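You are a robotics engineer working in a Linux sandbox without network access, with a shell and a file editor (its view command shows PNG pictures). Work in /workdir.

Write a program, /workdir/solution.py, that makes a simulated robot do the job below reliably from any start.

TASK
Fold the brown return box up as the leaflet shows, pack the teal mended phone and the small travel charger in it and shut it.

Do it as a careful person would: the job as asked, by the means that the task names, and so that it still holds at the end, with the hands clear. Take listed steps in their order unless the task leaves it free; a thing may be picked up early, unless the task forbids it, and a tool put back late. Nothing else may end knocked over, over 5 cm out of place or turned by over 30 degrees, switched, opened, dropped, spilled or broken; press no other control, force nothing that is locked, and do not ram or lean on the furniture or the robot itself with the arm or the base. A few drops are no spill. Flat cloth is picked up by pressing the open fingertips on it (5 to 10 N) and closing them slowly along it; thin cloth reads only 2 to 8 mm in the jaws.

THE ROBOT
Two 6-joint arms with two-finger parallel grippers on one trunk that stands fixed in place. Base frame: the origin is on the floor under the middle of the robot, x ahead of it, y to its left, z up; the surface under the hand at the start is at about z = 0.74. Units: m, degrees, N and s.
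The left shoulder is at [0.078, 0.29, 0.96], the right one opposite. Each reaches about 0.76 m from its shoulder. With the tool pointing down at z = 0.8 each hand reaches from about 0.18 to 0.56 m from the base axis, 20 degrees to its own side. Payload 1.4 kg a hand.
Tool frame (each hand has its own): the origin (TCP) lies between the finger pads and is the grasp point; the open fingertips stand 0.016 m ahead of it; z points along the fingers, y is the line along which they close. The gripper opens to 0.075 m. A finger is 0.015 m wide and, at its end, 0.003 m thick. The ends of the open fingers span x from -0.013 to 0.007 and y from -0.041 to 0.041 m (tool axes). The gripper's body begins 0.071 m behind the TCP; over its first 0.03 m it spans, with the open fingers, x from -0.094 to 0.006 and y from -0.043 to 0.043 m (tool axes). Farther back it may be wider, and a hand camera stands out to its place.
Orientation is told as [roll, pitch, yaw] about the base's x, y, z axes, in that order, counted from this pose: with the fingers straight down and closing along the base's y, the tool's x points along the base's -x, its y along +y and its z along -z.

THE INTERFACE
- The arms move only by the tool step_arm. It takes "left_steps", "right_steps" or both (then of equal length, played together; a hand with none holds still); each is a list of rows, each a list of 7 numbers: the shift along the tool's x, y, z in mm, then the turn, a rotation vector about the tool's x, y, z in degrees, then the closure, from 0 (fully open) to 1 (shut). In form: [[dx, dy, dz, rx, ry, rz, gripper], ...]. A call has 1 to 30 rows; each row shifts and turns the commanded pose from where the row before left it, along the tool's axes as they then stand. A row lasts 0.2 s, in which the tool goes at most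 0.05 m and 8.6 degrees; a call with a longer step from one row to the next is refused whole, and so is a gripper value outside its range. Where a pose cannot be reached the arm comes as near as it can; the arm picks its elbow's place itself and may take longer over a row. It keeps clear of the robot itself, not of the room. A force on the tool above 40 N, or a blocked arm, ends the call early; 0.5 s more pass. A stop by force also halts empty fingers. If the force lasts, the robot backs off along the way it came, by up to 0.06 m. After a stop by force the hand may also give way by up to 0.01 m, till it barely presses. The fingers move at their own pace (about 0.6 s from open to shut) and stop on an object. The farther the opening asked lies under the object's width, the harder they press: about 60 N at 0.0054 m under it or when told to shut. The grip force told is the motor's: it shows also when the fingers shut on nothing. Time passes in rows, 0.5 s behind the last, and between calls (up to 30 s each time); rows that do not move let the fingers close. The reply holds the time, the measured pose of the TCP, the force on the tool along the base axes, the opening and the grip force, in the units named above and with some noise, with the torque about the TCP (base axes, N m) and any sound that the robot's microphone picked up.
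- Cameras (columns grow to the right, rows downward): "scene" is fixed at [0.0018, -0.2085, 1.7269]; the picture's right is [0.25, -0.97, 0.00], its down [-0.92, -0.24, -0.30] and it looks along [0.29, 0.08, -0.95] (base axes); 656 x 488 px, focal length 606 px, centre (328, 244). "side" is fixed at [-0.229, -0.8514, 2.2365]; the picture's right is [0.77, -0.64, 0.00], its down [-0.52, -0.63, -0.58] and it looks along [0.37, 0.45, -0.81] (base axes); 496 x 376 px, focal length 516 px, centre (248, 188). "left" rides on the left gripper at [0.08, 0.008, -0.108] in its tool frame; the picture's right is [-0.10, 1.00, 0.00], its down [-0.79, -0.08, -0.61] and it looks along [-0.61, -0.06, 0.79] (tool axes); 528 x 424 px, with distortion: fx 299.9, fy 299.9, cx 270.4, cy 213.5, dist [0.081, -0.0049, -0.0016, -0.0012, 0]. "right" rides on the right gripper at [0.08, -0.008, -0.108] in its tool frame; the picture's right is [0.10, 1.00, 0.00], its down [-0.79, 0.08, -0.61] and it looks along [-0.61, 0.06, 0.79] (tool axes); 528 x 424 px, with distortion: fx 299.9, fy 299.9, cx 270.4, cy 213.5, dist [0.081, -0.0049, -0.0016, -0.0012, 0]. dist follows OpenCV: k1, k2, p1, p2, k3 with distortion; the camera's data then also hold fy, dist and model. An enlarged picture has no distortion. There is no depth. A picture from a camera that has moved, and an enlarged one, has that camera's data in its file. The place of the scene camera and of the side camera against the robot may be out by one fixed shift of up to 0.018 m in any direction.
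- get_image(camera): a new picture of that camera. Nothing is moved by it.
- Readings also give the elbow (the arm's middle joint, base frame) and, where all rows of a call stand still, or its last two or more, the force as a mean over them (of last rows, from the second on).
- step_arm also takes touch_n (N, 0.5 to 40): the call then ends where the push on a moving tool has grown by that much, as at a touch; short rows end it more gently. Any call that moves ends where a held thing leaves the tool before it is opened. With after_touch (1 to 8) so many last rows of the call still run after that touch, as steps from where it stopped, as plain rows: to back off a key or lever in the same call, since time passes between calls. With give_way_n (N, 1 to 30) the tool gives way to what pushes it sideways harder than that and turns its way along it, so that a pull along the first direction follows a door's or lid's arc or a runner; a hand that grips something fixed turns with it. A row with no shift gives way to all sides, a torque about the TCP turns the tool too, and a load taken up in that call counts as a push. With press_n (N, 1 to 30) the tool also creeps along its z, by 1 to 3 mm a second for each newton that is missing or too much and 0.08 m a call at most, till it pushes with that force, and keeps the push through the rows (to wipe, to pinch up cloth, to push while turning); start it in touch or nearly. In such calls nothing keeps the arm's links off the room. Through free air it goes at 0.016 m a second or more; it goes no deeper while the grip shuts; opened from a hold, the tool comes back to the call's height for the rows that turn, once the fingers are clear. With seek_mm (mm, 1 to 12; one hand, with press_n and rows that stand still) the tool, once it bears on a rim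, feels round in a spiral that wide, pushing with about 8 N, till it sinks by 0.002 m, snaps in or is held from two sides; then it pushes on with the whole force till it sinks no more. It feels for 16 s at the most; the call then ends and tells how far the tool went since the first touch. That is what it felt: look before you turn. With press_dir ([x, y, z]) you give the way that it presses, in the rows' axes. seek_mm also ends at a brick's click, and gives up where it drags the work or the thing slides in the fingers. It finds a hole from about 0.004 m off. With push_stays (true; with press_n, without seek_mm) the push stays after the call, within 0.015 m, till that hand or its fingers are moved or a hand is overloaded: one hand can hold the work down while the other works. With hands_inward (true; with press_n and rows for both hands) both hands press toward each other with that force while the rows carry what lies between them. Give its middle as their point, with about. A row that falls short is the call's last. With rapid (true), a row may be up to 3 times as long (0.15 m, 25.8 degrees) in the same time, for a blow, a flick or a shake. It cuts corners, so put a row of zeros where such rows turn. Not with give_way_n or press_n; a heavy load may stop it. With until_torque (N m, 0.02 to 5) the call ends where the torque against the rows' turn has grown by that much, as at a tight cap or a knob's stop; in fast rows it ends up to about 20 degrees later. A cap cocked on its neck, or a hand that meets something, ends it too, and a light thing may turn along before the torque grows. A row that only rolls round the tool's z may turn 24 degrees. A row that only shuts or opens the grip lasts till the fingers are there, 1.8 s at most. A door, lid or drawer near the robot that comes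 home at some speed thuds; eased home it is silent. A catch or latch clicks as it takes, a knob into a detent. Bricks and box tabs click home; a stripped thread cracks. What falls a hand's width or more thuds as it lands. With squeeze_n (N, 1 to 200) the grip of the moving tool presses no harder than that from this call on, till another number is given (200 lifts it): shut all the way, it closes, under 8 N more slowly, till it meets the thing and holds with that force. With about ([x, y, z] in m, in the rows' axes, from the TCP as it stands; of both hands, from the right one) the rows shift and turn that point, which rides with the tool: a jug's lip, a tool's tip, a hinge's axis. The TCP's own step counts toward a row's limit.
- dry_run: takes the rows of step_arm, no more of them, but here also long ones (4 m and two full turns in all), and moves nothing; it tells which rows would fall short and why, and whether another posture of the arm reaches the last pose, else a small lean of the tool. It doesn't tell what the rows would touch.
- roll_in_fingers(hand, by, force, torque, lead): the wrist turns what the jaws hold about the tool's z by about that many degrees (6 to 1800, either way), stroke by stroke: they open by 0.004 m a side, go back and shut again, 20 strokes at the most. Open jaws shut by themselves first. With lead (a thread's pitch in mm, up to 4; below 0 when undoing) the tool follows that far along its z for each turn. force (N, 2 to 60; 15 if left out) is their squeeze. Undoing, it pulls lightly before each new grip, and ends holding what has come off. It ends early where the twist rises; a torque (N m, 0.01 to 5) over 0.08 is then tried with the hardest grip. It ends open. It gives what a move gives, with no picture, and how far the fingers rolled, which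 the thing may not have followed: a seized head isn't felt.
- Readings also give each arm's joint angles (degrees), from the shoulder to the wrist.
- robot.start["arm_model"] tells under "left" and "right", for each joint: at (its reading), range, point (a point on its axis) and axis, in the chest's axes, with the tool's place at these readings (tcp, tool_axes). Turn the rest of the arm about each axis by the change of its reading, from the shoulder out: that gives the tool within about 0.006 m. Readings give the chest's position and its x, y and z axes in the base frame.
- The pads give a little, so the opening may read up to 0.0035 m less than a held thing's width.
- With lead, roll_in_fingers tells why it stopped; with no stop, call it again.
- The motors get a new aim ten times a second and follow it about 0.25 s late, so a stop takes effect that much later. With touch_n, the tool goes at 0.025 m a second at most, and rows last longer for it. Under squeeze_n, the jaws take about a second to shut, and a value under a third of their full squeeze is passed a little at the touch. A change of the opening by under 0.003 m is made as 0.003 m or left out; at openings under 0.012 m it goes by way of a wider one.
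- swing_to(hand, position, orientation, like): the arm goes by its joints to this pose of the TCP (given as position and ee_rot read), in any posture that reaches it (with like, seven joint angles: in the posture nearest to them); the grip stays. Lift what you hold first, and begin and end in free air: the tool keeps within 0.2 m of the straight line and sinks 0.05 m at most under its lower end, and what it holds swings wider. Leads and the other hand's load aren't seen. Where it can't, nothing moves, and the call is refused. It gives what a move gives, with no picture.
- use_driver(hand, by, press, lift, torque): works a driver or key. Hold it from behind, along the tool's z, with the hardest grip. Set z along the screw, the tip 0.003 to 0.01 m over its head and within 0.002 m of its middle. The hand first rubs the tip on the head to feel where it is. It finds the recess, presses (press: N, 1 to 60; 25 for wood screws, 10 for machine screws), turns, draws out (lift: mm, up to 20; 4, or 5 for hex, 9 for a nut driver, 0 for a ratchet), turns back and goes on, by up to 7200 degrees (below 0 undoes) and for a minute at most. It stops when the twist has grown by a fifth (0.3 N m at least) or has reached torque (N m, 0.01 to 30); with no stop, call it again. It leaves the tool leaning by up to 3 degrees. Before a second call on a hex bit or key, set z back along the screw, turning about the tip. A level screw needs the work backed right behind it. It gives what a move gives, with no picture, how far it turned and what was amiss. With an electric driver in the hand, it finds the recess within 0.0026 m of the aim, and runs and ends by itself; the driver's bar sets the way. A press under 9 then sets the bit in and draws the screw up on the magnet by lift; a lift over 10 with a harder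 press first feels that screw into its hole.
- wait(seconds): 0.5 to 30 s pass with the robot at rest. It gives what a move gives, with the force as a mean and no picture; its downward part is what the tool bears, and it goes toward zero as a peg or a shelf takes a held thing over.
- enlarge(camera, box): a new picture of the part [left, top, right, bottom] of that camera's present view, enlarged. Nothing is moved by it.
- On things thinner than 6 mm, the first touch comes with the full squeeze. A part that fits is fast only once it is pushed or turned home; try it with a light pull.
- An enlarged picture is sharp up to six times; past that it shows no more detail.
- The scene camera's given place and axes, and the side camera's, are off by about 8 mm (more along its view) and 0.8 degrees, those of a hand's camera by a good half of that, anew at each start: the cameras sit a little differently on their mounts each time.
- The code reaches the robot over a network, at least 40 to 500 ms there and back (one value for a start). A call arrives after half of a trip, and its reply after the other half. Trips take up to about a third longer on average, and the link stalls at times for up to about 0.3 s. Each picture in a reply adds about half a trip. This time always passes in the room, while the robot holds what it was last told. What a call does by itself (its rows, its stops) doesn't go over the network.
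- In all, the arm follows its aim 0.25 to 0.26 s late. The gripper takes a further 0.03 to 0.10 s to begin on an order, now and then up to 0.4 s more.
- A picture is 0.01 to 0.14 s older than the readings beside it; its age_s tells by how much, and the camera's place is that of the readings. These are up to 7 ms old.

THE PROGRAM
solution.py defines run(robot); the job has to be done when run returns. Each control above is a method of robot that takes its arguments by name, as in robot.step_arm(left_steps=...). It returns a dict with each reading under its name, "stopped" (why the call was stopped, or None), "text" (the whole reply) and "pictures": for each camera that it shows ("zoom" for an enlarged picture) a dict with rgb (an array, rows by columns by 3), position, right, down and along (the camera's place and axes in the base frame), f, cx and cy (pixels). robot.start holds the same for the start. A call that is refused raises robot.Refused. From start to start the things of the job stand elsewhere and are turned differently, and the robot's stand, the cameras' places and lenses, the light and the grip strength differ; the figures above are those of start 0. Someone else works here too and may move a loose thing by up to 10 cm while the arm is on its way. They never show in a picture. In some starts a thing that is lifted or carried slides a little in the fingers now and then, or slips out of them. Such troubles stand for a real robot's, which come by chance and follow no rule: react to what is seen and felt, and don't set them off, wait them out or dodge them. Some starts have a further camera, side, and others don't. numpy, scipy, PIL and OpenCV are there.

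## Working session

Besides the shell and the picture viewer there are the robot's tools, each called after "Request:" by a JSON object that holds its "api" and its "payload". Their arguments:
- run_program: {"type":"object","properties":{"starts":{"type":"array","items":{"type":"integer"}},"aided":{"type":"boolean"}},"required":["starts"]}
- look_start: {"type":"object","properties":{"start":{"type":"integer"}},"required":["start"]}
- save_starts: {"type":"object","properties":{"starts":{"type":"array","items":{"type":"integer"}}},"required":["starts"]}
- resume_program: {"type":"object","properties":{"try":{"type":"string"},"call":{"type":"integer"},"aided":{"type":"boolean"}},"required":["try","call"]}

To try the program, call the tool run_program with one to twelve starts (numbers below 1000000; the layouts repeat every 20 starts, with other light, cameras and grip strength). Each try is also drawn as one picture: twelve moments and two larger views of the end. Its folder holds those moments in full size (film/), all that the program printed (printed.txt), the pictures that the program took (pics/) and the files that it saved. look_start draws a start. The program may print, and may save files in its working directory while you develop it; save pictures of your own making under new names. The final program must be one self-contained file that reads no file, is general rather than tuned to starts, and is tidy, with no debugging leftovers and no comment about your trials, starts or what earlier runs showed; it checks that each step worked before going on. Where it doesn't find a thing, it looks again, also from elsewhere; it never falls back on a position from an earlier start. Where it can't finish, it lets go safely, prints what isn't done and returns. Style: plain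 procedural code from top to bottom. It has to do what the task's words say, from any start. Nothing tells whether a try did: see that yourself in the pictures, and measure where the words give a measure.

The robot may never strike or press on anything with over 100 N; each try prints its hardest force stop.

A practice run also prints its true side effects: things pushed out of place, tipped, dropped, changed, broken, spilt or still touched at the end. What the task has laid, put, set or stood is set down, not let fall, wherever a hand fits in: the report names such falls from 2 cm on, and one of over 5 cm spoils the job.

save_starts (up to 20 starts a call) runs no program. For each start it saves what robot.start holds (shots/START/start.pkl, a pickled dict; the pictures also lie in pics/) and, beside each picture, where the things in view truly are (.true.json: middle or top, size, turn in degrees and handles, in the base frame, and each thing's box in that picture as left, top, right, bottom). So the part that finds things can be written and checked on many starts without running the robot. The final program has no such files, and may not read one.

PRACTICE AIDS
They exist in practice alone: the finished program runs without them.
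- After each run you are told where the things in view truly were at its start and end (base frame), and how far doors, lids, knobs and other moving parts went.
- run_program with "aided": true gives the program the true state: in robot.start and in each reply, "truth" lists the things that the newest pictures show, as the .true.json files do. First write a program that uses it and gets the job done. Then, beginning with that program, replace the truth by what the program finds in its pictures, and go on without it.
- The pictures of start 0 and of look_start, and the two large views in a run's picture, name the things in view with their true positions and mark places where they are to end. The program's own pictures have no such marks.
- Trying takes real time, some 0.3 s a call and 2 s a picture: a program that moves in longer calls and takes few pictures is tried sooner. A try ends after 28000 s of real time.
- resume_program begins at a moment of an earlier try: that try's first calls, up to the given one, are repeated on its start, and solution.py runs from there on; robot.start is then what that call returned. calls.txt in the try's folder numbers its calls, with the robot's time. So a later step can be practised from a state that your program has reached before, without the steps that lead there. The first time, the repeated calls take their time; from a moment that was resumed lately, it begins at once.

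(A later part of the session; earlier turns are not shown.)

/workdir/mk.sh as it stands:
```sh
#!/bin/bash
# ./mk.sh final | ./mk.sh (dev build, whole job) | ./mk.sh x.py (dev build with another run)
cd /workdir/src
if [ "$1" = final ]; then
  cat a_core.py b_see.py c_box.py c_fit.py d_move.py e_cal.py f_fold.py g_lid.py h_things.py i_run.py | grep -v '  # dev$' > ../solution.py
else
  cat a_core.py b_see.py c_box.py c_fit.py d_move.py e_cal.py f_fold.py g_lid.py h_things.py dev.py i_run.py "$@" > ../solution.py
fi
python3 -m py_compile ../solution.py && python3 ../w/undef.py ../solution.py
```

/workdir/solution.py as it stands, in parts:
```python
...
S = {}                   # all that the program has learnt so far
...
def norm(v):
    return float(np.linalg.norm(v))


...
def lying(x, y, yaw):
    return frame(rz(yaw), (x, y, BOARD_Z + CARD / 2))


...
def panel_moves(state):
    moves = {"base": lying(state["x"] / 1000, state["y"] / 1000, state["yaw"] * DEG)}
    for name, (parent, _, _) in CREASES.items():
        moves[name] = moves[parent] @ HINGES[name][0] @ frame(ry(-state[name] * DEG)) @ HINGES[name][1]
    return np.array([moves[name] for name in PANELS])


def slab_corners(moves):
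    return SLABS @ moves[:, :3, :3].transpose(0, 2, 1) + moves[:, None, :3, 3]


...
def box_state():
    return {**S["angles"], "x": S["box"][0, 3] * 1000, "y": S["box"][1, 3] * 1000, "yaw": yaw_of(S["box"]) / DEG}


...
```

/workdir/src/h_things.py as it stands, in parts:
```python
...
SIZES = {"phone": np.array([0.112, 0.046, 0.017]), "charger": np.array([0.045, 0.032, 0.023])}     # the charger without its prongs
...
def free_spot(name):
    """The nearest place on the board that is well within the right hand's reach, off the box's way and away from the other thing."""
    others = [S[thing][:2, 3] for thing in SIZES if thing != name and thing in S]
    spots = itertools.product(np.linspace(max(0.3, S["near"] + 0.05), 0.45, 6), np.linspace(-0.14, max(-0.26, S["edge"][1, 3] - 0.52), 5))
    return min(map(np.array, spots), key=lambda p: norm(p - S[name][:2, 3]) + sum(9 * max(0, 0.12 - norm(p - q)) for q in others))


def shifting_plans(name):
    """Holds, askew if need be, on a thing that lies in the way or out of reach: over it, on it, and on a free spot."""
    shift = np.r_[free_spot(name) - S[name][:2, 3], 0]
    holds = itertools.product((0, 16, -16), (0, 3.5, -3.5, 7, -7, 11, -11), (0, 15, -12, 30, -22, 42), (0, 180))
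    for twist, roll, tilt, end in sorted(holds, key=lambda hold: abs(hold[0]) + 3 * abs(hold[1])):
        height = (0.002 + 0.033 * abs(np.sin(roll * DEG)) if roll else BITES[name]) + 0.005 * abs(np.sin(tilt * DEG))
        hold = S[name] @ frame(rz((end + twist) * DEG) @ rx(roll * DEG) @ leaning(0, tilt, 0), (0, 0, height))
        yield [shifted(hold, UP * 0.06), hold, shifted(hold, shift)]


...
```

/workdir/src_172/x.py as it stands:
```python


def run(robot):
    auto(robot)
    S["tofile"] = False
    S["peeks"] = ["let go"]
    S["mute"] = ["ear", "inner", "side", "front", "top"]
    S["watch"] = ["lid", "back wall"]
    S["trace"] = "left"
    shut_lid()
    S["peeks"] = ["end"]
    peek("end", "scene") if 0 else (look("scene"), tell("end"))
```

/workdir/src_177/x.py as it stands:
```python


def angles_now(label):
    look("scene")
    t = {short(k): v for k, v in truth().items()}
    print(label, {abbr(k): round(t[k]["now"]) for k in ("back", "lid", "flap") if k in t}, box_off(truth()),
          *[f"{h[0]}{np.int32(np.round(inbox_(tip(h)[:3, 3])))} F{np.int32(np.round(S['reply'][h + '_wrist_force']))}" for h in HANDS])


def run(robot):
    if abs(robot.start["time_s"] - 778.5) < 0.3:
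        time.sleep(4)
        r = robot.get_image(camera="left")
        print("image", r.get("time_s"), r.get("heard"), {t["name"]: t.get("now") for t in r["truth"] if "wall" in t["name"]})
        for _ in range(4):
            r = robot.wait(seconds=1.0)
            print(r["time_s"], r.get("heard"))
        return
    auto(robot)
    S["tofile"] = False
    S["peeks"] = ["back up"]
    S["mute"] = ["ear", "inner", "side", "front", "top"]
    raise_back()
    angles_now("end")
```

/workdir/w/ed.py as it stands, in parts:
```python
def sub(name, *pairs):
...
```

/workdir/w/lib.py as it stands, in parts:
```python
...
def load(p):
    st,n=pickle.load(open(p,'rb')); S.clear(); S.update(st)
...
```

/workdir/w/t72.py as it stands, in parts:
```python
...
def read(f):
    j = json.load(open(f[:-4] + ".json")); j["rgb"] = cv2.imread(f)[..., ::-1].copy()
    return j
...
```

Request:
{"api": "run_program", "payload": {"starts": [1008,68,28,48]}}

```text
start 1008: the program ran to its end; ended at 301 s after 228 calls; force stops 0; side effects: none; picture: runs/180_start1008/film.png
truly, at the start (base frame, m): brown return box middle [0.536, 0.14, 0.747], turned 144.0 degrees; teal mended phone middle [0.603, -0.223, 0.754], turned 87.0 degrees; brown return box inside top [0.535, 0.139, 0.749], turned 144.0 degrees; small travel charger middle [0.392, -0.221, 0.757], turned -114.0 degrees; brown return box right front ear middle [0.502, 0.266, 0.747], turned to -0.0 degrees (shut 90.0, open 0.0); brown return box right side middle [0.454, 0.2, 0.747], turned to 0.0 degrees (shut 90.0, open 0.0); brown return box right back ear middle [0.407, 0.134, 0.747], turned to 0.0 degrees (shut 90.0, open 0.0); brown return box wall top middle [0.597, 0.225,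 0.747], turned to -0.0 degrees (shut 90.0, open 0.0); brown return box front wall middle [0.583, 0.206, 0.747], turned to -0.0 degrees (shut 90.0, open 0.0); brown return box inner wall middle [0.61, 0.243, 0.747], turned to -0.0 degrees (shut 90.0, open 0.0); brown return box right lid wing middle [0.368, 0.065, 0.747], turned to 0.0 degrees (shut 90.0, open 0.0)
truly, at the end (base frame, m): brown return box middle [0.536, 0.141, 0.747], turned 144.0 degrees; teal mended phone middle [0.442, -0.135, 0.756], turned 74.0 degrees; brown return box inside top [0.535, 0.139, 0.749], turned 144.0 degrees; small travel charger middle [0.392, -0.221, 0.757], turned -114.0 degrees; brown return box right front ear middle [0.502, 0.267, 0.747], turned to -0.0 degrees (shut 90.0, open 0.0); brown return box right side middle [0.454, 0.2, 0.747], turned to -0.0 degrees (shut 90.0, open 0.0); brown return box right back ear middle [0.407, 0.135, 0.747], turned to -0.0 degrees (shut 90.0, open 0.0)
truly, parts that move: brown return box right front ear turns from 90 (shut) to 0 (open) degrees: -0 at the start, -0 to -0 on the way, -0 at the end; brown return box right side turns from 90 (shut) to 0 (open) degrees: 0 at the start, 0 to 0 on the way, -0 at the end; brown return box right back ear turns from 90 (shut) to 0 (open) degrees: 0 at the start, 0 to 0 on the way, -0 at the end; brown return box wall top turns from 90 (shut) to 0 (open) degrees: -0 at the start, -0 to -0 on the way, -0 at the end; brown return box front wall turns from 90 (shut) to 0 (open) degrees: -0 at the start, -0 to -0 on the way, -0 at the end; brown return box inner wall turns from 90 (shut) to 0 (open) degrees: -0 at the start, -0 to -0 on the way, -0 at the end; brown return box right lid wing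 turns from 90 (shut) to 0 (open) degrees: 0 at the start, 0 to 0 on the way, -0 at the end; brown return box back wall turns from 90 (shut) to 0 (open) degrees: -0 at the start, -0 to -0 on the way, 0 at the end
cal [(7, 2), (7, 8)] edge 0.215 0 0.328
plan [ 604.5 -227.3] [ -2.3  -3.5 -41.9] 9
the phone is not where it was [ 0.3 -0.7  0.4]
plan [ 604.5 -227.3] [ -2.3  -3.5 -41.9] 9
taking r[-267  260    3] w75 F[3 0 0] |  
taken r[-264  264    0] w46 F[-2 -1  5] |  
shifted [ 448.7 -136.2  746. ]
plan [ 613.1 -230.7] [ 13.8   0.  -30. ] 9
taking r[-275  254    3] w74 F[-4  0 -1] |  
taken r[-276  254    6] w45 F[-3  0 -1] |  
SHORT set_grip:407/set_down ["right row 1 (row 1: the arm can't take that pose from this posture;  0.0 m and 3.0)"]
shifted [ 441.5 -136.4  746. ]
plan [ 627.1 -229.2] [ 11.8   0.  -42. ] 13
taking r[-288  244    4] w73 F[ 0 -1  0] |  
taken r[-296  237    8] w45 F[-1  0  0] |  
SHORT set_grip:407/set_down ["right row 1 (row 1: the arm can't take that pose from this posture;  0.0 m and 3.0)"]
shifted [ 443.3 -137.1  746. ]

start 68: the program ran to its end; ended at 327 s after 222 calls; force stops 0; side effects: none; picture: runs/180_start68/film.png
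truly, at the start (base frame, m): brown return box middle [0.536, 0.14, 0.747], turned 144.0 degrees; teal mended phone middle [0.603, -0.223, 0.754], turned 87.0 degrees; brown return box inside top [0.535, 0.139, 0.749], turned 144.0 degrees; small travel charger middle [0.392, -0.221, 0.757], turned -114.0 degrees; brown return box right front ear middle [0.502, 0.266, 0.747], turned to -0.0 degrees (shut 90.0, open 0.0); brown return box right side middle [0.454, 0.2, 0.747], turned to 0.0 degrees (shut 90.0, open 0.0); brown return box right back ear middle [0.407, 0.134, 0.747], turned to 0.0 degrees (shut 90.0, open 0.0); brown return box wall top middle [0.597, 0.225, 0.747], turned to -0.0 degrees (shut 90.0, open 0.0); brown return box front wall middle [0.583, 0.206, 0.747], turned to -0.0 degrees (shut 90.0, open 0.0); brown return box inner wall middle [0.61, 0.243, 0.747], turned to -0.0 degrees (shut 90.0, open 0.0); brown return box right lid wing middle [0.368, 0.065, 0.747], turned to 0.0 degrees (shut 90.0, open 0.0)
truly, at the end (base frame, m): brown return box middle [0.536, 0.14, 0.747], turned 144.0 degrees; teal mended phone middle [0.446, -0.139, 0.756], turned 76.0 degrees; brown return box inside top [0.535, 0.139, 0.749], turned 144.0 degrees; small travel charger middle [0.392, -0.221, 0.757], turned -114.0 degrees; brown return box right front ear middle [0.502, 0.266, 0.747], turned to -0.0 degrees (shut 90.0, open 0.0); brown return box right side middle [0.454, 0.2, 0.747], turned to -0.0 degrees (shut 90.0, open 0.0); brown return box right back ear middle [0.407, 0.135, 0.747], turned to 0.0 degrees (shut 90.0, open 0.0)
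truly, parts that move: brown return box right front ear turns from 90 (shut) to 0 (open) degrees: -0 at the start, -0 to -0 on the way, -0 at the end; brown return box right side turns from 90 (shut) to 0 (open) degrees: 0 at the start, 0 to 0 on the way, -0 at the end; brown return box right back ear turns from 90 (shut) to 0 (open) degrees: 0 at the start, 0 to 0 on the way, 0 at the end; brown return box wall top turns from 90 (shut) to 0 (open) degrees: -0 at the start, -0 to -0 on the way, -0 at the end; brown return box front wall turns from 90 (shut) to 0 (open) degrees: -0 at the start, -0 to -0 on the way, -0 at the end; brown return box inner wall turns from 90 (shut) to 0 (open) degrees: -0 at the start, -0 to -0 on the way, -0 at the end; brown return box right lid wing turns from 90 (shut) to 0 (open) degrees: 0 at the start, 0 to 0 on the way, -0 at the end; brown return box back wall turns from 90 (shut) to 0 (open) degrees: -0 at the start, -0 to -0 on the way, -0 at the end
cal [(7, 4), (7, 8)] edge 0.214 1 0.327
plan [ 604.4 -225.4] [ 13.8   0.  -30. ] 17
taking r[-269  257    7] w75 F[-4  1  1] |  
taken r[-258  265    0] w46 F[ 1 -1  8] |  
shifted [ 448.6 -139.8  746. ]
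plan [ 616.6 -229. ] [ 11.8   0.  -42. ] 24
the phone is not where it was [-1.4  0.3 -2.1]
plan [ 530.  -255.5] [0. 0. 0.] 21
taking r[-222  324    2] w74 F[2 0 0] |  
taken r[-222  324    2] w45 F[1 0 0] |  
shifted [ 449.5 -141.   746. ]
plan [ 631.5 -224. ] [  9.5  -3.5 -41.9] 16
taking r[-289  236    5] w74 F[3 1 0] |  
taken r[-286  242    1] w46 F[-5  1  5] |  
shifted [ 448.2 -140.3  746. ]

start 28: the program ran to its end; ended at 383 s after 260 calls; force stops 0; side effects: none; picture: runs/180_start28/film.png
truly, at the start (base frame, m): brown return box middle [0.536, 0.14, 0.747], turned 144.0 degrees; teal mended phone middle [0.603, -0.223, 0.754], turned 87.0 degrees; brown return box inside top [0.535, 0.139, 0.749], turned 144.0 degrees; small travel charger middle [0.392, -0.221, 0.757], turned -114.0 degrees; brown return box right front ear middle [0.502, 0.266, 0.747], turned to -0.0 degrees (shut 90.0, open 0.0); brown return box right side middle [0.454, 0.2, 0.747], turned to 0.0 degrees (shut 90.0, open 0.0); brown return box right back ear middle [0.407, 0.134, 0.747], turned to 0.0 degrees (shut 90.0, open 0.0)
truly, at the end (base frame, m): brown return box middle [0.536, 0.141, 0.747], turned 144.0 degrees; teal mended phone middle [0.446, -0.139, 0.756], turned 77.0 degrees; brown return box inside top [0.535, 0.139, 0.749], turned 144.0 degrees; small travel charger middle [0.392, -0.221, 0.757], turned -114.0 degrees; brown return box right front ear middle [0.502, 0.267, 0.747], turned to -0.0 degrees (shut 90.0, open 0.0); brown return box right side middle [0.454, 0.2, 0.747], turned to -0.0 degrees (shut 90.0, open 0.0); brown return box right back ear middle [0.407, 0.135, 0.747], turned to 0.0 degrees (shut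 90.0, open 0.0)
truly, parts that move: brown return box right front ear turns from 90 (shut) to 0 (open) degrees: -0 at the start, -0 to -0 on the way, -0 at the end; brown return box right side turns from 90 (shut) to 0 (open) degrees: 0 at the start, 0 to 0 on the way, -0 at the end; brown return box right back ear turns from 90 (shut) to 0 (open) degrees: 0 at the start, 0 to 0 on the way, 0 at the end; brown return box back wall turns from 90 (shut) to 0 (open) degrees: -0 at the start, -0 to -0 on the way, 0 at the end; brown return box right lid wing turns from 90 (shut) to 0 (open) degrees: 0 at the start, 0 to 0 on the way, -0 at the end; brown return box lid turns from 90 (shut) to 0 (open) degrees: -0 at the start, -0 to -0 on the way, 0 at the end; brown return box front wall turns from 90 (shut) to 0 (open) degrees: -0 at the start, -0 to -0 on the way, -0 at the end; brown return box wall top turns from 90 (shut) to 0 (open) degrees: -0 at the start, -0 to -0 on the way, -0 at the end
cal [(7, 2), (7, 6)] edge 0.214 1 0.327
plan [ 603.2 -226.5] [ 13.8   0.  -30. ] 17
the phone is not where it was [2.1 0.5 2. ]
plan [ 611.8 -144. ] [ 11.8   0.  -42. ] 30
the phone is not where it was [-0.4  0.4 -1.9]
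plan [ 611.7 -144.1] [ 11.8   0.  -42. ] 30
taking r[-226  185    4] w75 F[0 1 1] |  
taken r[-225  184    3] w46 F[-2 -1  3] |  
shifted [ 445.3 -138.1  746. ]
plan [ 613.8 -229. ] [ 11.8   0.  -42. ] 24
the phone is not where it was [-1.   1.5 -0.2]
plan [ 613.6 -229.2] [ 11.8   0.  -42. ] 25
taking r[-279  250    4] w74 F[ 1  0 -1] |  
taken r[-280  251    7] w46 F[ 3 -1  0] |  
shifted [ 449.9 -137.2  746. ]
plan [ 627.8 -229.5] [  9.5  -3.5 -41.9] 20
taking r[-291  241    7] w73 F[-1 -2  6] |  
taken r[-286  246    2] w47 F[-4  1  6] |  
shifted [ 446.1 -140.5  746. ]

start 48: the program ran to its end; ended at 323 s after 221 calls; force stops 0; side effects: none; picture: runs/180_start48/film.png
truly, at the start (base frame, m): brown return box middle [0.536, 0.14, 0.747], turned 144.0 degrees; teal mended phone middle [0.603, -0.223, 0.754], turned 87.0 degrees; brown return box inside top [0.535, 0.139, 0.749], turned 144.0 degrees; small travel charger middle [0.392, -0.221, 0.757], turned -114.0 degrees; brown return box right front ear middle [0.502, 0.266, 0.747], turned to -0.0 degrees (shut 90.0, open 0.0); brown return box right side middle [0.454, 0.2, 0.747], turned to 0.0 degrees (shut 90.0, open 0.0); brown return box right back ear middle [0.407, 0.134, 0.747], turned to 0.0 degrees (shut 90.0, open 0.0); brown return box wall top middle [0.597, 0.224, 0.747], turned to -0.0 degrees (shut 90.0, open 0.0); brown return box front wall middle [0.583, 0.206, 0.747], turned to -0.0 degrees (shut 90.0, open 0.0); brown return box inner wall middle [0.61, 0.243, 0.747], turned to -0.0 degrees (shut 90.0, open 0.0); brown return box right lid wing middle [0.368, 0.064, 0.747], turned to 0.0 degrees (shut 90.0, open 0.0)
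truly, at the end (base frame, m): brown return box middle [0.536, 0.14, 0.747], turned 144.0 degrees; teal mended phone middle [0.447, -0.133, 0.756], turned 79.0 degrees; brown return box inside top [0.535, 0.139, 0.749], turned 144.0 degrees; small travel charger middle [0.392, -0.221, 0.757], turned -114.0 degrees; brown return box right front ear middle [0.503, 0.266, 0.747], turned to -0.0 degrees (shut 90.0, open 0.0); brown return box right side middle [0.454, 0.2, 0.747], turned to -0.0 degrees (shut 90.0, open 0.0); brown return box right back ear middle [0.407, 0.134, 0.747], turned to 0.0 degrees (shut 90.0, open 0.0)
truly, parts that move: brown return box right front ear turns from 90 (shut) to 0 (open) degrees: -0 at the start, -0 to -0 on the way, -0 at the end; brown return box right side turns from 90 (shut) to 0 (open) degrees: 0 at the start, 0 to 0 on the way, -0 at the end; brown return box right back ear turns from 90 (shut) to 0 (open) degrees: 0 at the start, 0 to 0 on the way, 0 at the end; brown return box wall top turns from 90 (shut) to 0 (open) degrees: -0 at the start, -0 to -0 on the way, -0 at the end; brown return box front wall turns from 90 (shut) to 0 (open) degrees: -0 at the start, -0 to -0 on the way, -0 at the end; brown return box inner wall turns from 90 (shut) to 0 (open) degrees: -0 at the start, -0 to -0 on the way, -0 at the end; brown return box right lid wing turns from 90 (shut) to 0 (open) degrees: 0 at the start, 0 to 0 on the way, -0 at the end; brown return box back wall turns from 90 (shut) to 0 (open) degrees: -0 at the start, -0 to -0 on the way, 0 at the end
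cal [(7, 8), (6, 6)] edge 0.213 0 0.327
plan [ 602.7 -227.8] [ 13.8   0.  -30. ] 18
taking r[-267  260    3] w75 F[3 0 0] |  
taken r[-262  264    0] w46 F[-5  0  6] |  
shifted [ 449.2 -137.7  746. ]
plan [ 613.2 -229.1] [ 11.8   0.  -42. ] 26
the phone is not where it was [-1.8  0.9 -3.1]
plan [ 613.2 -229. ] [ 11.8   0.  -42. ] 26
taking r[-276  247    4] w74 F[ 3  0 -1] |  
taken r[-276  248    5] w47 F[ 4 -1  0] |  
shifted [ 446.9 -138.9  746. ]
plan [ 626. -228.] [ -9.5  -3.5 -41.9] 20
taking r[-290  237    8] w73 F[-9 -3  9] |  
taken r[-286  245    3] w49 F[ 2 -2  7] |  
shifted [ 447.8 -135.5  746. ]
```

```bash
cd /workdir && cat > w/e1.py <<'EOF'
from ed import *
sub("h_things.py",('''key=lambda hold: abs(hold[0]) + 3 * abs(hold[1])):''','''key=lambda hold: np.abs(hold) @ (1, 3, 0.8, 0)):'''))
EOF
PYTHONPATH=w python3 w/e1.py; ./mk.sh x.py
```

```text
twice: {'run'} lines 2609 longest 239
```

Request:
{"api": "run_program", "payload": {"starts": [1008,68,28,48]}}

```text
start 1008: the program ran to its end; ended at 279 s after 202 calls; force stops 0; side effects: none; picture: runs/181_start1008/film.png
truly, at the start (base frame, m): brown return box middle [0.536, 0.14, 0.747], turned 144.0 degrees; teal mended phone middle [0.603, -0.223, 0.754], turned 87.0 degrees; brown return box inside top [0.535, 0.139, 0.749], turned 144.0 degrees; small travel charger middle [0.392, -0.221, 0.757], turned -114.0 degrees; brown return box right front ear middle [0.502, 0.266, 0.747], turned to -0.0 degrees (shut 90.0, open 0.0); brown return box right side middle [0.454, 0.2, 0.747], turned to 0.0 degrees (shut 90.0, open 0.0); brown return box right back ear middle [0.407, 0.134, 0.747], turned to 0.0 degrees (shut 90.0, open 0.0); brown return box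 wall top middle [0.597, 0.225, 0.747], turned to -0.0 degrees (shut 90.0, open 0.0); brown return box front wall middle [0.583, 0.206, 0.747], turned to -0.0 degrees (shut 90.0, open 0.0); brown return box inner wall middle [0.61, 0.243, 0.747], turned to -0.0 degrees (shut 90.0, open 0.0); brown return box right lid wing middle [0.368, 0.065, 0.747], turned to 0.0 degrees (shut 90.0, open 0.0)
truly, at the end (base frame, m): brown return box middle [0.536, 0.14, 0.747], turned 144.0 degrees; teal mended phone middle [0.444, -0.138, 0.756], turned 89.0 degrees; brown return box inside top [0.535, 0.139, 0.749], turned 144.0 degrees; small travel charger middle [0.392, -0.221, 0.757], turned -114.0 degrees; brown return box right front ear middle [0.502, 0.266, 0.747], turned to -0.0 degrees (shut 90.0, open 0.0); brown return box right side middle [0.454, 0.2, 0.747], turned to -0.0 degrees (shut 90.0, open 0.0); brown return box right back ear middle [0.407, 0.135, 0.747], turned to 0.0 degrees (shut 90.0, open 0.0)
truly, parts that move: brown return box right front ear turns from 90 (shut) to 0 (open) degrees: -0 at the start, -0 to -0 on the way, -0 at the end; brown return box right side turns from 90 (shut) to 0 (open) degrees: 0 at the start, 0 to 0 on the way, -0 at the end; brown return box right back ear turns from 90 (shut) to 0 (open) degrees: 0 at the start, 0 to 0 on the way, 0 at the end; brown return box wall top turns from 90 (shut) to 0 (open) degrees: -0 at the start, -0 to -0 on the way, -0 at the end; brown return box front wall turns from 90 (shut) to 0 (open) degrees: -0 at the start, -0 to -0 on the way, -0 at the end; brown return box inner wall turns from 90 (shut) to 0 (open) degrees: -0 at the start, -0 to -0 on the way, -0 at the end; brown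 return box right lid wing turns from 90 (shut) to 0 (open) degrees: 0 at the start, 0 to 0 on the way, -0 at the end; brown return box back wall turns from 90 (shut) to 0 (open) degrees: -0 at the start, -0 to -0 on the way, -0 at the end
cal [(7, 2), (7, 8)] edge 0.214 0 0.327
plan [ 603.7 -227.9] [ 1.3  3.5 22. ] 9
taking r[-266  257    0] w75 F[ 4  0 -2] |  
taken r[-262  260   -2] w46 F[-2  0  6] |  
shifted [ 449.4 -140.5  746. ]
plan [ 611.2 -230.7] [ 1.5  7.  11.9] 11
taking r[-277  251    8] w74 F[-3 -1 -1] |  
taken r[-271  258   -1] w46 F[0 0 8] |  
shifted [ 446.4 -140.4  746. ]
plan [ 627.7 -229.9] [ 2.3 11.  11.8] 12
taking r[-287  242    5] w74 F[1 0 1] |  
taken r[-286  245    2] w47 F[-1  0  7] |  
shifted [ 445.4 -141.9  746. ]

start 68: the program ran to its end; ended at 311 s after 200 calls; force stops 0; side effects: none; picture: runs/181_start68/film.png
truly, at the start (base frame, m): brown return box middle [0.536, 0.14, 0.747], turned 144.0 degrees; teal mended phone middle [0.603, -0.223, 0.754], turned 87.0 degrees; brown return box inside top [0.535, 0.139, 0.749], turned 144.0 degrees; small travel charger middle [0.392, -0.221, 0.757], turned -114.0 degrees; brown return box right front ear middle [0.502, 0.266, 0.747], turned to -0.0 degrees (shut 90.0, open 0.0); brown return box right side middle [0.454, 0.2, 0.747], turned to 0.0 degrees (shut 90.0, open 0.0); brown return box right back ear middle [0.407, 0.134, 0.747], turned to 0.0 degrees (shut 90.0, open 0.0); brown return box wall top middle [0.597, 0.225, 0.747], turned to -0.0 degrees (shut 90.0, open 0.0); brown return box front wall middle [0.583, 0.206, 0.747], turned to -0.0 degrees (shut 90.0, open 0.0); brown return box inner wall middle [0.61, 0.243, 0.747], turned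 to -0.0 degrees (shut 90.0, open 0.0); brown return box right lid wing middle [0.368, 0.065, 0.747], turned to 0.0 degrees (shut 90.0, open 0.0)
truly, at the end (base frame, m): brown return box middle [0.532, 0.144, 0.747], turned 140.0 degrees; teal mended phone middle [0.444, -0.138, 0.754], turned 92.0 degrees; brown return box inside top [0.531, 0.142, 0.749], turned 140.0 degrees; small travel charger middle [0.392, -0.221, 0.757], turned -114.0 degrees; brown return box right side middle [0.455, 0.208, 0.747], turned to 0.0 degrees (shut 90.0, open 0.0); brown return box right front ear middle [0.507, 0.272, 0.747], turned to -0.0 degrees (shut 90.0, open 0.0); brown return box right back ear middle [0.403, 0.146, 0.747], turned to 0.0 degrees (shut 90.0, open 0.0)
truly, parts that move: brown return box right front ear turns from 90 (shut) to 0 (open) degrees: -0 at the start, -0 to -0 on the way, -0 at the end; brown return box right side turns from 90 (shut) to 0 (open) degrees: 0 at the start, 0 to 0 on the way, 0 at the end; brown return box right back ear turns from 90 (shut) to 0 (open) degrees: 0 at the start, 0 to 0 on the way, 0 at the end; brown return box wall top turns from 90 (shut) to 0 (open) degrees: -0 at the start, -0 to -0 on the way, -0 at the end; brown return box front wall turns from 90 (shut) to 0 (open) degrees: -0 at the start, -0 to -0 on the way, 0 at the end; brown return box inner wall turns from 90 (shut) to 0 (open) degrees: -0 at the start, -0 to -0 on the way, -0 at the end; brown return box right lid wing turns from 90 (shut) to 0 (open) degrees: 0 at the start, 0 to 0 on the way, 0 at the end; brown return box back wall turns from 90 (shut) to 0 (open) degrees: -0 at the start, -0 to -0 on the way, -0 at the end
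cal [(7, 4), (7, 4)] edge 0.215 1 0.327
plan [ 604.6 -225. ] [ 1.5  7.  11.9] 12
taking r[-268  256    6] w75 F[-5  1  1] |  
taken r[-259  262   -1] w46 F[-6  0  5] |  
shifted [ 447.3 -140.3  746. ]
plan [ 620.8 -217.8] [ 2.6  7.  21.8] 12
taking r[-275  242    6] w74 F[-3  1  1] |  
taken r[-272  246   -1] w46 F[-3  0  6] |  
shifted [ 446.9 -141.9  746. ]
plan [ 630.5 -223. ] [ 13.4 -11.   11.8] 8
taking r[-286  242    8] w74 F[ 4 -1  1] |  
taken r[-285  246    2] w46 F[-3  0  7] |  
shifted [ 445.6 -138.5  746. ]

start 28: the program ran to its end; ended at 325 s after 204 calls; force stops 0; side effects: none; picture: runs/181_start28/film.png
truly, at the start (base frame, m): brown return box middle [0.536, 0.14, 0.747], turned 144.0 degrees; teal mended phone middle [0.603, -0.223, 0.754], turned 87.0 degrees; brown return box inside top [0.535, 0.139, 0.749], turned 144.0 degrees; small travel charger middle [0.392, -0.221, 0.757], turned -114.0 degrees; brown return box right front ear middle [0.502, 0.266, 0.747], turned to -0.0 degrees (shut 90.0, open 0.0); brown return box right side middle [0.454, 0.2, 0.747], turned to 0.0 degrees (shut 90.0, open 0.0); brown return box right back ear middle [0.407, 0.134, 0.747], turned to 0.0 degrees (shut 90.0, open 0.0)
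truly, at the end (base frame, m): brown return box middle [0.536, 0.14, 0.747], turned 144.0 degrees; teal mended phone middle [0.445, -0.142, 0.756], turned 90.0 degrees; brown return box inside top [0.535, 0.139, 0.749], turned 144.0 degrees; small travel charger middle [0.392, -0.221, 0.757], turned -114.0 degrees; brown return box right front ear middle [0.503, 0.266, 0.747], turned to -0.0 degrees (shut 90.0, open 0.0); brown return box right side middle [0.454, 0.2, 0.747], turned to -0.0 degrees (shut 90.0, open 0.0); brown return box right back ear middle [0.407, 0.134, 0.747], turned to 0.0 degrees (shut 90.0, open 0.0)
truly, parts that move: brown return box right front ear turns from 90 (shut) to 0 (open) degrees: -0 at the start, -0 to -0 on the way, -0 at the end; brown return box right side turns from 90 (shut) to 0 (open) degrees: 0 at the start, 0 to 0 on the way, -0 at the end; brown return box right back ear turns from 90 (shut) to 0 (open) degrees: 0 at the start, 0 to 0 on the way, 0 at the end; brown return box back wall turns from 90 (shut) to 0 (open) degrees: -0 at the start, -0 to -0 on the way, 0 at the end; brown return box right lid wing turns from 90 (shut) to 0 (open) degrees: 0 at the start, 0 to 0 on the way, -0 at the end; brown return box lid turns from 90 (shut) to 0 (open) degrees: -0 at the start, -0 to -0 on the way, 0 at the end; brown return box front wall turns from 90 (shut) to 0 (open) degrees: -0 at the start, -0 to -0 on the way, -0 at the end; brown return box wall top turns from 90 (shut) to 0 (open) degrees: -0 at the start, -0 to -0 on the way, -0 at the end
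cal [(7, 6), (7, 6)] edge 0.214 1 0.328
plan [ 604.3 -226.7] [ 1.5  7.  11.9] 12
taking r[-271  256    4] w75 F[0 1 0] |  
taken r[-268  258    1] w46 F[-3 -1  5] |  
shifted [ 446.7 -141.   746. ]
plan [ 613.1 -228.9] [ 1.5  7.  11.9] 11
taking r[-280  253    4] w74 F[-2  0  0] |  
taken r[-277  256    1] w46 F[-5 -1  6] |  
shifted [ 446.9 -138.6  746. ]
plan [ 629.5 -227. ] [ 13.4 -11.   11.8] 10
taking r[-287  238   11] w74 F[-6  0  1] |  
taken r[-285  241    5] w47 F[-6  0  5] |  
shifted [ 445.5 -144.5  746. ]

start 48: the program ran to its end; ended at 314 s after 209 calls; force stops 0; side effects: none; picture: runs/181_start48/film.png
truly, at the start (base frame, m): brown return box middle [0.536, 0.14, 0.747], turned 144.0 degrees; teal mended phone middle [0.603, -0.223, 0.754], turned 87.0 degrees; brown return box inside top [0.535, 0.139, 0.749], turned 144.0 degrees; small travel charger middle [0.392, -0.221, 0.757], turned -114.0 degrees; brown return box right front ear middle [0.502, 0.266, 0.747], turned to -0.0 degrees (shut 90.0, open 0.0); brown return box right side middle [0.454, 0.2, 0.747], turned to 0.0 degrees (shut 90.0, open 0.0); brown return box right back ear middle [0.407, 0.134, 0.747], turned to 0.0 degrees (shut 90.0, open 0.0); brown return box wall top middle [0.597, 0.224, 0.747], turned to -0.0 degrees (shut 90.0, open 0.0); brown return box front wall middle [0.583, 0.206, 0.747], turned to -0.0 degrees (shut 90.0, open 0.0); brown return box inner wall middle [0.61, 0.243, 0.747], turned to -0.0 degrees (shut 90.0, open 0.0); brown return box right lid wing middle [0.368, 0.064, 0.747], turned to 0.0 degrees (shut 90.0, open 0.0)
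truly, at the end (base frame, m): brown return box middle [0.536, 0.14, 0.747], turned 144.0 degrees; teal mended phone middle [0.445, -0.137, 0.756], turned 90.0 degrees; brown return box inside top [0.535, 0.139, 0.749], turned 144.0 degrees; small travel charger middle [0.392, -0.221, 0.757], turned -114.0 degrees; brown return box right front ear middle [0.503, 0.266, 0.747], turned to -0.0 degrees (shut 90.0, open 0.0); brown return box right side middle [0.454, 0.2, 0.747], turned to -0.0 degrees (shut 90.0, open 0.0); brown return box right back ear middle [0.407, 0.135, 0.747], turned to 0.0 degrees (shut 90.0, open 0.0)
truly, parts that move: brown return box right front ear turns from 90 (shut) to 0 (open) degrees: -0 at the start, -0 to -0 on the way, -0 at the end; brown return box right side turns from 90 (shut) to 0 (open) degrees: 0 at the start, 0 to 0 on the way, -0 at the end; brown return box right back ear turns from 90 (shut) to 0 (open) degrees: 0 at the start, 0 to 0 on the way, 0 at the end; brown return box wall top turns from 90 (shut) to 0 (open) degrees: -0 at the start, -0 to -0 on the way, -0 at the end; brown return box front wall turns from 90 (shut) to 0 (open) degrees: -0 at the start, -0 to -0 on the way, 0 at the end; brown return box inner wall turns from 90 (shut) to 0 (open) degrees: -0 at the start, -0 to -0 on the way, -0 at the end; brown return box right lid wing turns from 90 (shut) to 0 (open) degrees: 0 at the start, 0 to 0 on the way, -0 at the end; brown return box back wall turns from 90 (shut) to 0 (open) degrees: -0 at the start, -0 to -0 on the way, 0 at the end
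cal [(7, 10), (7, 6)] edge 0.213 0 0.328
plan [ 603.5 -227.9] [ 1.5  7.  11.9] 12
taking r[-264  257    3] w75 F[-2  0 -1] |  
taken r[-261  261    0] w46 F[-6  0  6] |  
shifted [ 448.5 -139.9  746. ]
plan [ 616.  -230.5] [ 1.5  7.  11.9] 9
taking r[-278  248    7] w73 F[-2  0  0] |  
taken r[-273  256    0] w46 F[ 4 -1 10] |  
shifted [ 445.8 -140.1  746. ]
plan [ 627.5 -227. ] [-2.3 11.  11.8] 8
taking r[-283  244    4] w74 F[2 1 0] |  
taken r[-284  245    1] w47 F[ 3 -1  5] |  
shifted [ 446.  -141.5  746. ]
```

```bash
cd /workdir && cat > w/e1.py <<'EOF'
from ed import *
sub("h_things.py",('''off the box's way and away from the other thing."""
    others = [S[thing][:2, 3] for thing in SIZES if thing != name and thing in S]
''','''off the box's way, the box and the other thing."""
    others = [S[thing][:2, 3] for thing in SIZES if thing != name and thing in S]
    box = cv2.convexHull(np.float32(slab_corners(panel_moves(box_state()))[..., :2].reshape(-1, 2)))
'''),
('''    return min(map(np.array, spots), key=lambda p: norm(p - S[name][:2, 3]) + sum(9 * max(0, 0.12 - norm(p - q)) for q in others))
''','''
    def crowding(p):
        return max(0, SIZES[name][0] / 2 + 0.01 + cv2.pointPolygonTest(box, p, True)) + sum(max(0, 0.12 - norm(p - q)) for q in others)

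    return min(map(np.array, spots), key=lambda p: norm(p - S[name][:2, 3]) + 9 * crowding(p))
'''))
EOF
PYTHONPATH=w python3 w/e1.py; cat > w/t93.py <<'EOF'
import glob
exec(open('/workdir/w/off.py').read())
st,_=pickle.load(open('/workdir/runs/181_start48/ck_cal.pkl','rb')); S.update(st)
S['phone']=lying(.603,-.223,1.5); S['charger']=lying(.392,-.221,0)
print(free_spot('phone')*1000, free_spot('charger')*1000)
S['box']=lying(.35,.12,0)
print(free_spot('phone')*1000, free_spot('charger')*1000)
EOF
python3 w/t93.py; grep -n "def lid_station" -A4 src/*.py; grep -n "def station" -A8 src/*.py; ./mk.sh final; cp solution.py w/final_182.py; rm -rf src_182; cp -r src src_182
```

```text
[ 450. -170.] [ 392.1 -230. ]
[ 450. -140.] [ 392.1 -230. ]
src/g_lid.py:125:def lid_station():
src/g_lid.py-126-    return station(-6 - yaw_of(S["edge"]) / DEG, 0.35, 0.05, np.clip(S["edge"][1, 3] - 0.11, 0.07, 0.215))
src/g_lid.py-127-
src/g_lid.py-128-
src/g_lid.py-129-def lead_lid(keys, counts, extra):
src/f_fold.py:100:def station(yaw, x, beyond, inside):
src/f_fold.py-101-    """A pose of the box on the board: its turn, the x that suits the arms best, the least that its middle must lie
src/f_fold.py-102-    beyond the board's near edge, and how far it lies inside the left edge."""
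src/f_fold.py-103-    return shifted(S["edge"] @ frame(rz(yaw * DEG), (max(x, S["near"] + beyond) - 0.4, -inside, 0)), UP * CARD / 2)
src/f_fold.py-104-
src/f_fold.py-105-
src/f_fold.py-106-def tip_up(point, R):
src/f_fold.py-107-    """Press what juts over the board's edge down to the table, so that the blank's other end rises."""
src/f_fold.py-108-    T = touching(R, point, -UP)
unused: []
twice: set() lines 2280 longest 149
```

Request:
{"api": "run_program", "payload": {"starts": [1020,1021,1022,1023,1024,1025,1026,1027,1028,1029,1030,1038]}}

```text
start 1020: the program ran to its end; ended at 1332 s after 898 calls; force stops 0; side effects: none; picture: runs/182_start1020/film.png
truly, at the start (base frame, m): brown return box middle [0.461, 0.104, 0.747], turned 41.0 degrees; teal mended phone middle [0.468, -0.189, 0.754], turned 89.0 degrees; brown return box inside top [0.46, 0.105, 0.749], turned 41.0 degrees; small travel charger middle [0.251, -0.179, 0.757], turned -36.0 degrees; brown return box lid middle [0.358, 0.223, 0.747], turned to -0.0 degrees (shut 90.0, open 0.0); brown return box back wall middle [0.408, 0.165, 0.747], turned to -0.0 degrees (shut 90.0, open 0.0); brown return box left lid wing middle [0.287, 0.165, 0.747], turned to 0.0 degrees (shut 90.0, open 0.0); brown return box left back ear middle [0.332, 0.099, 0.747], turned to 0.0 degrees (shut 90.0, open 0.0); brown return box lid flap middle [0.311, 0.277, 0.747], turned to -0.0 degrees (shut 90.0, open 0.0); brown return box right lid wing middle [0.425, 0.284, 0.747], turned to 0.0 degrees (shut 90.0, open 0.0); brown return box right back ear middle [0.484, 0.23, 0.747], turned to 0.0 degrees (shut 90.0, open 0.0); brown return box left side middle [0.384, 0.037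, 0.747], turned to -0.0 degrees (shut 90.0, open 0.0); brown return box right side middle [0.537, 0.17, 0.747], turned to 0.0 degrees (shut 90.0, open 0.0); brown return box front wall middle [0.514, 0.042, 0.747], turned to -0.0 degrees (shut 90.0, open 0.0); brown return box left front ear middle [0.438, -0.025, 0.747], turned to -0.0 degrees (shut 90.0, open 0.0); brown return box wall top middle [0.529, 0.025, 0.747], turned to 0.0 degrees (shut 90.0, open 0.0)
truly, at the end (base frame, m): brown return box middle [0.353, 0.126, 0.747], turned -7.0 degrees; teal mended phone middle [0.355, 0.148, 0.757], turned -6.0 degrees; brown return box inside top [0.353, 0.128, 0.749], turned -7.0 degrees; small travel charger middle [0.355, 0.098, 0.76], turned -8.0 degrees; brown return box left back ear middle [0.301, 0.192, 0.767], turned to 89.3 degrees (shut 90.0, open 0.0); brown return box back wall middle [0.361, 0.188, 0.767], turned to 86.9 degrees (shut 90.0, open 0.0); brown return box left lid wing middle [0.277, 0.141, 0.771], turned to 90.7 degrees (shut 90.0, open 0.0); brown return box left side middle [0.272, 0.137, 0.767], turned to 89.7 degrees (shut 90.0, open 0.0); brown return box lid middle [0.353, 0.133, 0.785], turned to 94.5 degrees (shut 90.0, open 0.0); brown return box right back ear middle [0.419, 0.176, 0.767], turned to 89.2 degrees (shut 90.0, open 0.0); brown return box left front ear middle [0.288, 0.076, 0.767], turned to 89.5 degrees (shut 90.0, open 0.0); brown return box right lid wing middle [0.429, 0.121, 0.771], turned to 92.0 degrees (shut 90.0, open 0.0); leaflet middle [0.617, -0.301, 0.879], turned -93.0 degrees; brown return box wall top middle [0.345, 0.068, 0.787], turned to 78.8 degrees (shut 90.0, open 0.0)
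truly, parts that move: brown return box lid turns from 90 (shut) to 0 (open) degrees: -0 at the start, -0.5 to 94.5 on the way, 94.5 at the end; brown return box back wall turns from 90 (shut) to 0 (open) degrees: -0 at the start, -0.9 to 90.8 on the way, 86.9 at the end; brown return box left lid wing turns from 90 (shut) to 0 (open) degrees: 0 at the start, 0 to 172 on the way, 90.7 at the end; brown return box left back ear turns from 90 (shut) to 0 (open) degrees: 0 at the start, -1.8 to 169.9 on the way, 89.3 at the end; brown return box lid flap turns from 90 (shut) to 0 (open) degrees: -0 at the start, -1.3 to 116.4 on the way, 84.9 at the end; brown return box right lid wing turns from 90 (shut) to 0 (open) degrees: 0 at the start, 0 to 164 on the way, 92 at the end; brown return box right back ear turns from 90 (shut) to 0 (open) degrees: 0 at the start, -7.6 to 168.2 on the way, 89.2 at the end; brown return box left side turns from 90 (shut) to 0 (open) degrees: -0 at the start, -0 to 135.3 on the way, 89.7 at the end
The box is folded, packed and shut.

start 1021: the program ran to its end; ended at 1327 s after 849 calls; force stops 0; side effects: none; picture: runs/182_start1021/film.png
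truly, at the start (base frame, m): brown return box middle [0.468, 0.18, 0.747], turned -55.0 degrees; teal mended phone middle [0.472, -0.236, 0.754], turned 148.0 degrees; brown return box inside top [0.469, 0.181, 0.749], turned -55.0 degrees; small travel charger middle [0.416, -0.12, 0.757], turned -45.0 degrees; brown return box left side middle [0.41, 0.263, 0.747], turned to -0.0 degrees (shut 90.0, open 0.0); brown return box left front ear middle [0.342, 0.215, 0.747], turned to -0.0 degrees (shut 90.0, open 0.0); brown return box left back ear middle [0.476, 0.309, 0.747], turned to 0.0 degrees (shut 90.0, open 0.0); brown return box left lid wing middle [0.546, 0.346, 0.747], turned to 0.0 degrees (shut 90.0, open 0.0); brown return box front wall middle [0.401, 0.133, 0.747], turned to -0.0 degrees (shut 90.0, open 0.0); brown return box back wall middle [0.534, 0.227, 0.747], turned to -0.0 degrees (shut 90.0, open 0.0); brown return box wall top middle [0.382, 0.12, 0.747], turned to 0.0 degrees (shut 90.0, open 0.0)
truly, at the end (base frame, m): brown return box middle [0.354, 0.115, 0.747], turned -5.0 degrees; teal mended phone middle [0.356, 0.135, 0.757], turned 177.0 degrees; brown return box inside top [0.354, 0.117, 0.749], turned -5.0 degrees; small travel charger middle [0.345, 0.094, 0.76], turned 174.0 degrees; brown return box left back ear middle [0.301, 0.179, 0.766], turned to 89.5 degrees (shut 90.0, open 0.0); brown return box back wall middle [0.36, 0.177, 0.767], turned to 86.9 degrees (shut 90.0, open 0.0); brown return box left lid wing middle [0.278, 0.127, 0.77], turned to 91.5 degrees (shut 90.0, open 0.0); brown return box left side middle [0.273, 0.122, 0.767], turned to 91.5 degrees (shut 90.0, open 0.0); brown return box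 right back ear middle [0.418, 0.168, 0.767], turned to 89.4 degrees (shut 90.0, open 0.0); brown return box lid middle [0.355, 0.122, 0.785], turned to 95.0 degrees (shut 90.0, open 0.0)
truly, parts that move: brown return box left side turns from 90 (shut) to 0 (open) degrees: -0 at the start, -2.1 to 134.6 on the way, 91.5 at the end; brown return box left front ear turns from 90 (shut) to 0 (open) degrees: -0 at the start, -1 to 151.6 on the way, 89.5 at the end; brown return box left back ear turns from 90 (shut) to 0 (open) degrees: 0 at the start, -1 to 169.6 on the way, 89.5 at the end; brown return box left lid wing turns from 90 (shut) to 0 (open) degrees: 0 at the start, 0 to 172 on the way, 91.5 at the end; brown return box front wall turns from 90 (shut) to 0 (open) degrees: -0 at the start, -1.2 to 91.7 on the way, 89.4 at the end; brown return box back wall turns from 90 (shut) to 0 (open) degrees: -0 at the start, -1.1 to 90.8 on the way, 86.9 at the end; brown return box wall top turns from 90 (shut) to 0 (open) degrees: 0 at the start, -0.2 to 98.3 on the way, 79 at the end; brown return box inner wall turns from 90 (shut) to 0 (open) degrees: 0 at the start, 0 to 108.9 on the way, 99.8 at the end
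The box is folded, packed and shut.

start 1022: the program ran to its end; ended at 1287 s after 881 calls; force stops 0; side effects: none; picture: runs/182_start1022/film.png
truly, at the start (base frame, m): brown return box middle [0.51, 0.247, 0.747], turned 135.0 degrees; teal mended phone middle [0.472, -0.142, 0.754], turned -161.0 degrees; brown return box inside top [0.508, 0.246, 0.749], turned 135.0 degrees; small travel charger middle [0.411, -0.047, 0.757], turned -152.0 degrees; brown return box right side middle [0.439, 0.319, 0.747], turned to 0.0 degrees (shut 90.0, open 0.0); brown return box right back ear middle [0.382, 0.262, 0.747], turned to 0.0 degrees (shut 90.0, open 0.0); brown return box right front ear middle [0.497, 0.377, 0.747], turned to -0.0 degrees (shut 90.0, open 0.0); brown return box right lid wing middle [0.332, 0.2, 0.747], turned to 0.0 degrees (shut 90.0, open 0.0)
truly, at the end (base frame, m): brown return box middle [0.348, 0.132, 0.747], turned -6.0 degrees; teal mended phone middle [0.348, 0.155, 0.757], turned 174.0 degrees; brown return box inside top [0.349, 0.133, 0.749], turned -6.0 degrees; small travel charger middle [0.337, 0.108, 0.76], turned 174.0 degrees; brown return box left back ear middle [0.296, 0.196, 0.767], turned to 89.3 degrees (shut 90.0, open 0.0); brown return box back wall middle [0.355, 0.194, 0.767], turned to 86.9 degrees (shut 90.0, open 0.0); brown return box left lid wing middle [0.272, 0.146, 0.77], turned to 89.1 degrees (shut 90.0, open 0.0); brown return box left side middle [0.267, 0.141, 0.767], turned to 89.7 degrees (shut 90.0, open 0.0); brown return box lid middle [0.349, 0.139, 0.784], turned to 95.3 degrees (shut 90.0, open 0.0); brown return box right back ear middle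 [0.414, 0.183, 0.767], turned to 89.3 degrees (shut 90.0, open 0.0); brown return box left front ear middle [0.285, 0.08, 0.767], turned to 89.5 degrees (shut 90.0, open 0.0); brown return box right lid wing middle [0.425, 0.128, 0.77], turned to 90.6 degrees (shut 90.0, open 0.0); brown return box wall top middle [0.342, 0.074, 0.787], turned to 80.7 degrees (shut 90.0, open 0.0); brown return box right side middle [0.429, 0.123, 0.767], turned to 89.7 degrees (shut 90.0, open 0.0); brown return box lid flap middle [0.343, 0.082, 0.767], turned to 84.1 degrees (shut 90.0, open 0.0)
truly, parts that move: brown return box right side turns from 90 (shut) to 0 (open) degrees: 0 at the start, -1.5 to 137.2 on the way, 89.7 at the end; brown return box right back ear turns from 90 (shut) to 0 (open) degrees: 0 at the start, -5.9 to 169.1 on the way, 89.3 at the end; brown return box right front ear turns from 90 (shut) to 0 (open) degrees: -0 at the start, -6 to 151.7 on the way, 89.5 at the end; brown return box right lid wing turns from 90 (shut) to 0 (open) degrees: 0 at the start, 0 to 172 on the way, 90.6 at the end; brown return box back wall turns from 90 (shut) to 0 (open) degrees: -0 at the start, -0.6 to 90.9 on the way, 86.9 at the end; brown return box lid turns from 90 (shut) to 0 (open) degrees: 0 at the start, -0.6 to 95.3 on the way, 95.3 at the end; brown return box front wall turns from 90 (shut) to 0 (open) degrees: -0 at the start, -0.9 to 91.7 on the way, 89.3 at the end; brown return box left back ear turns from 90 (shut) to 0 (open) degrees: 0 at the start, -3.7 to 168.7 on the way, 89.3 at the end
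The box is folded, packed and shut.

start 1023: the program ran to its end; ended at 1438 s after 864 calls; force stops 0; side effects: none; picture: runs/182_start1023/film.png
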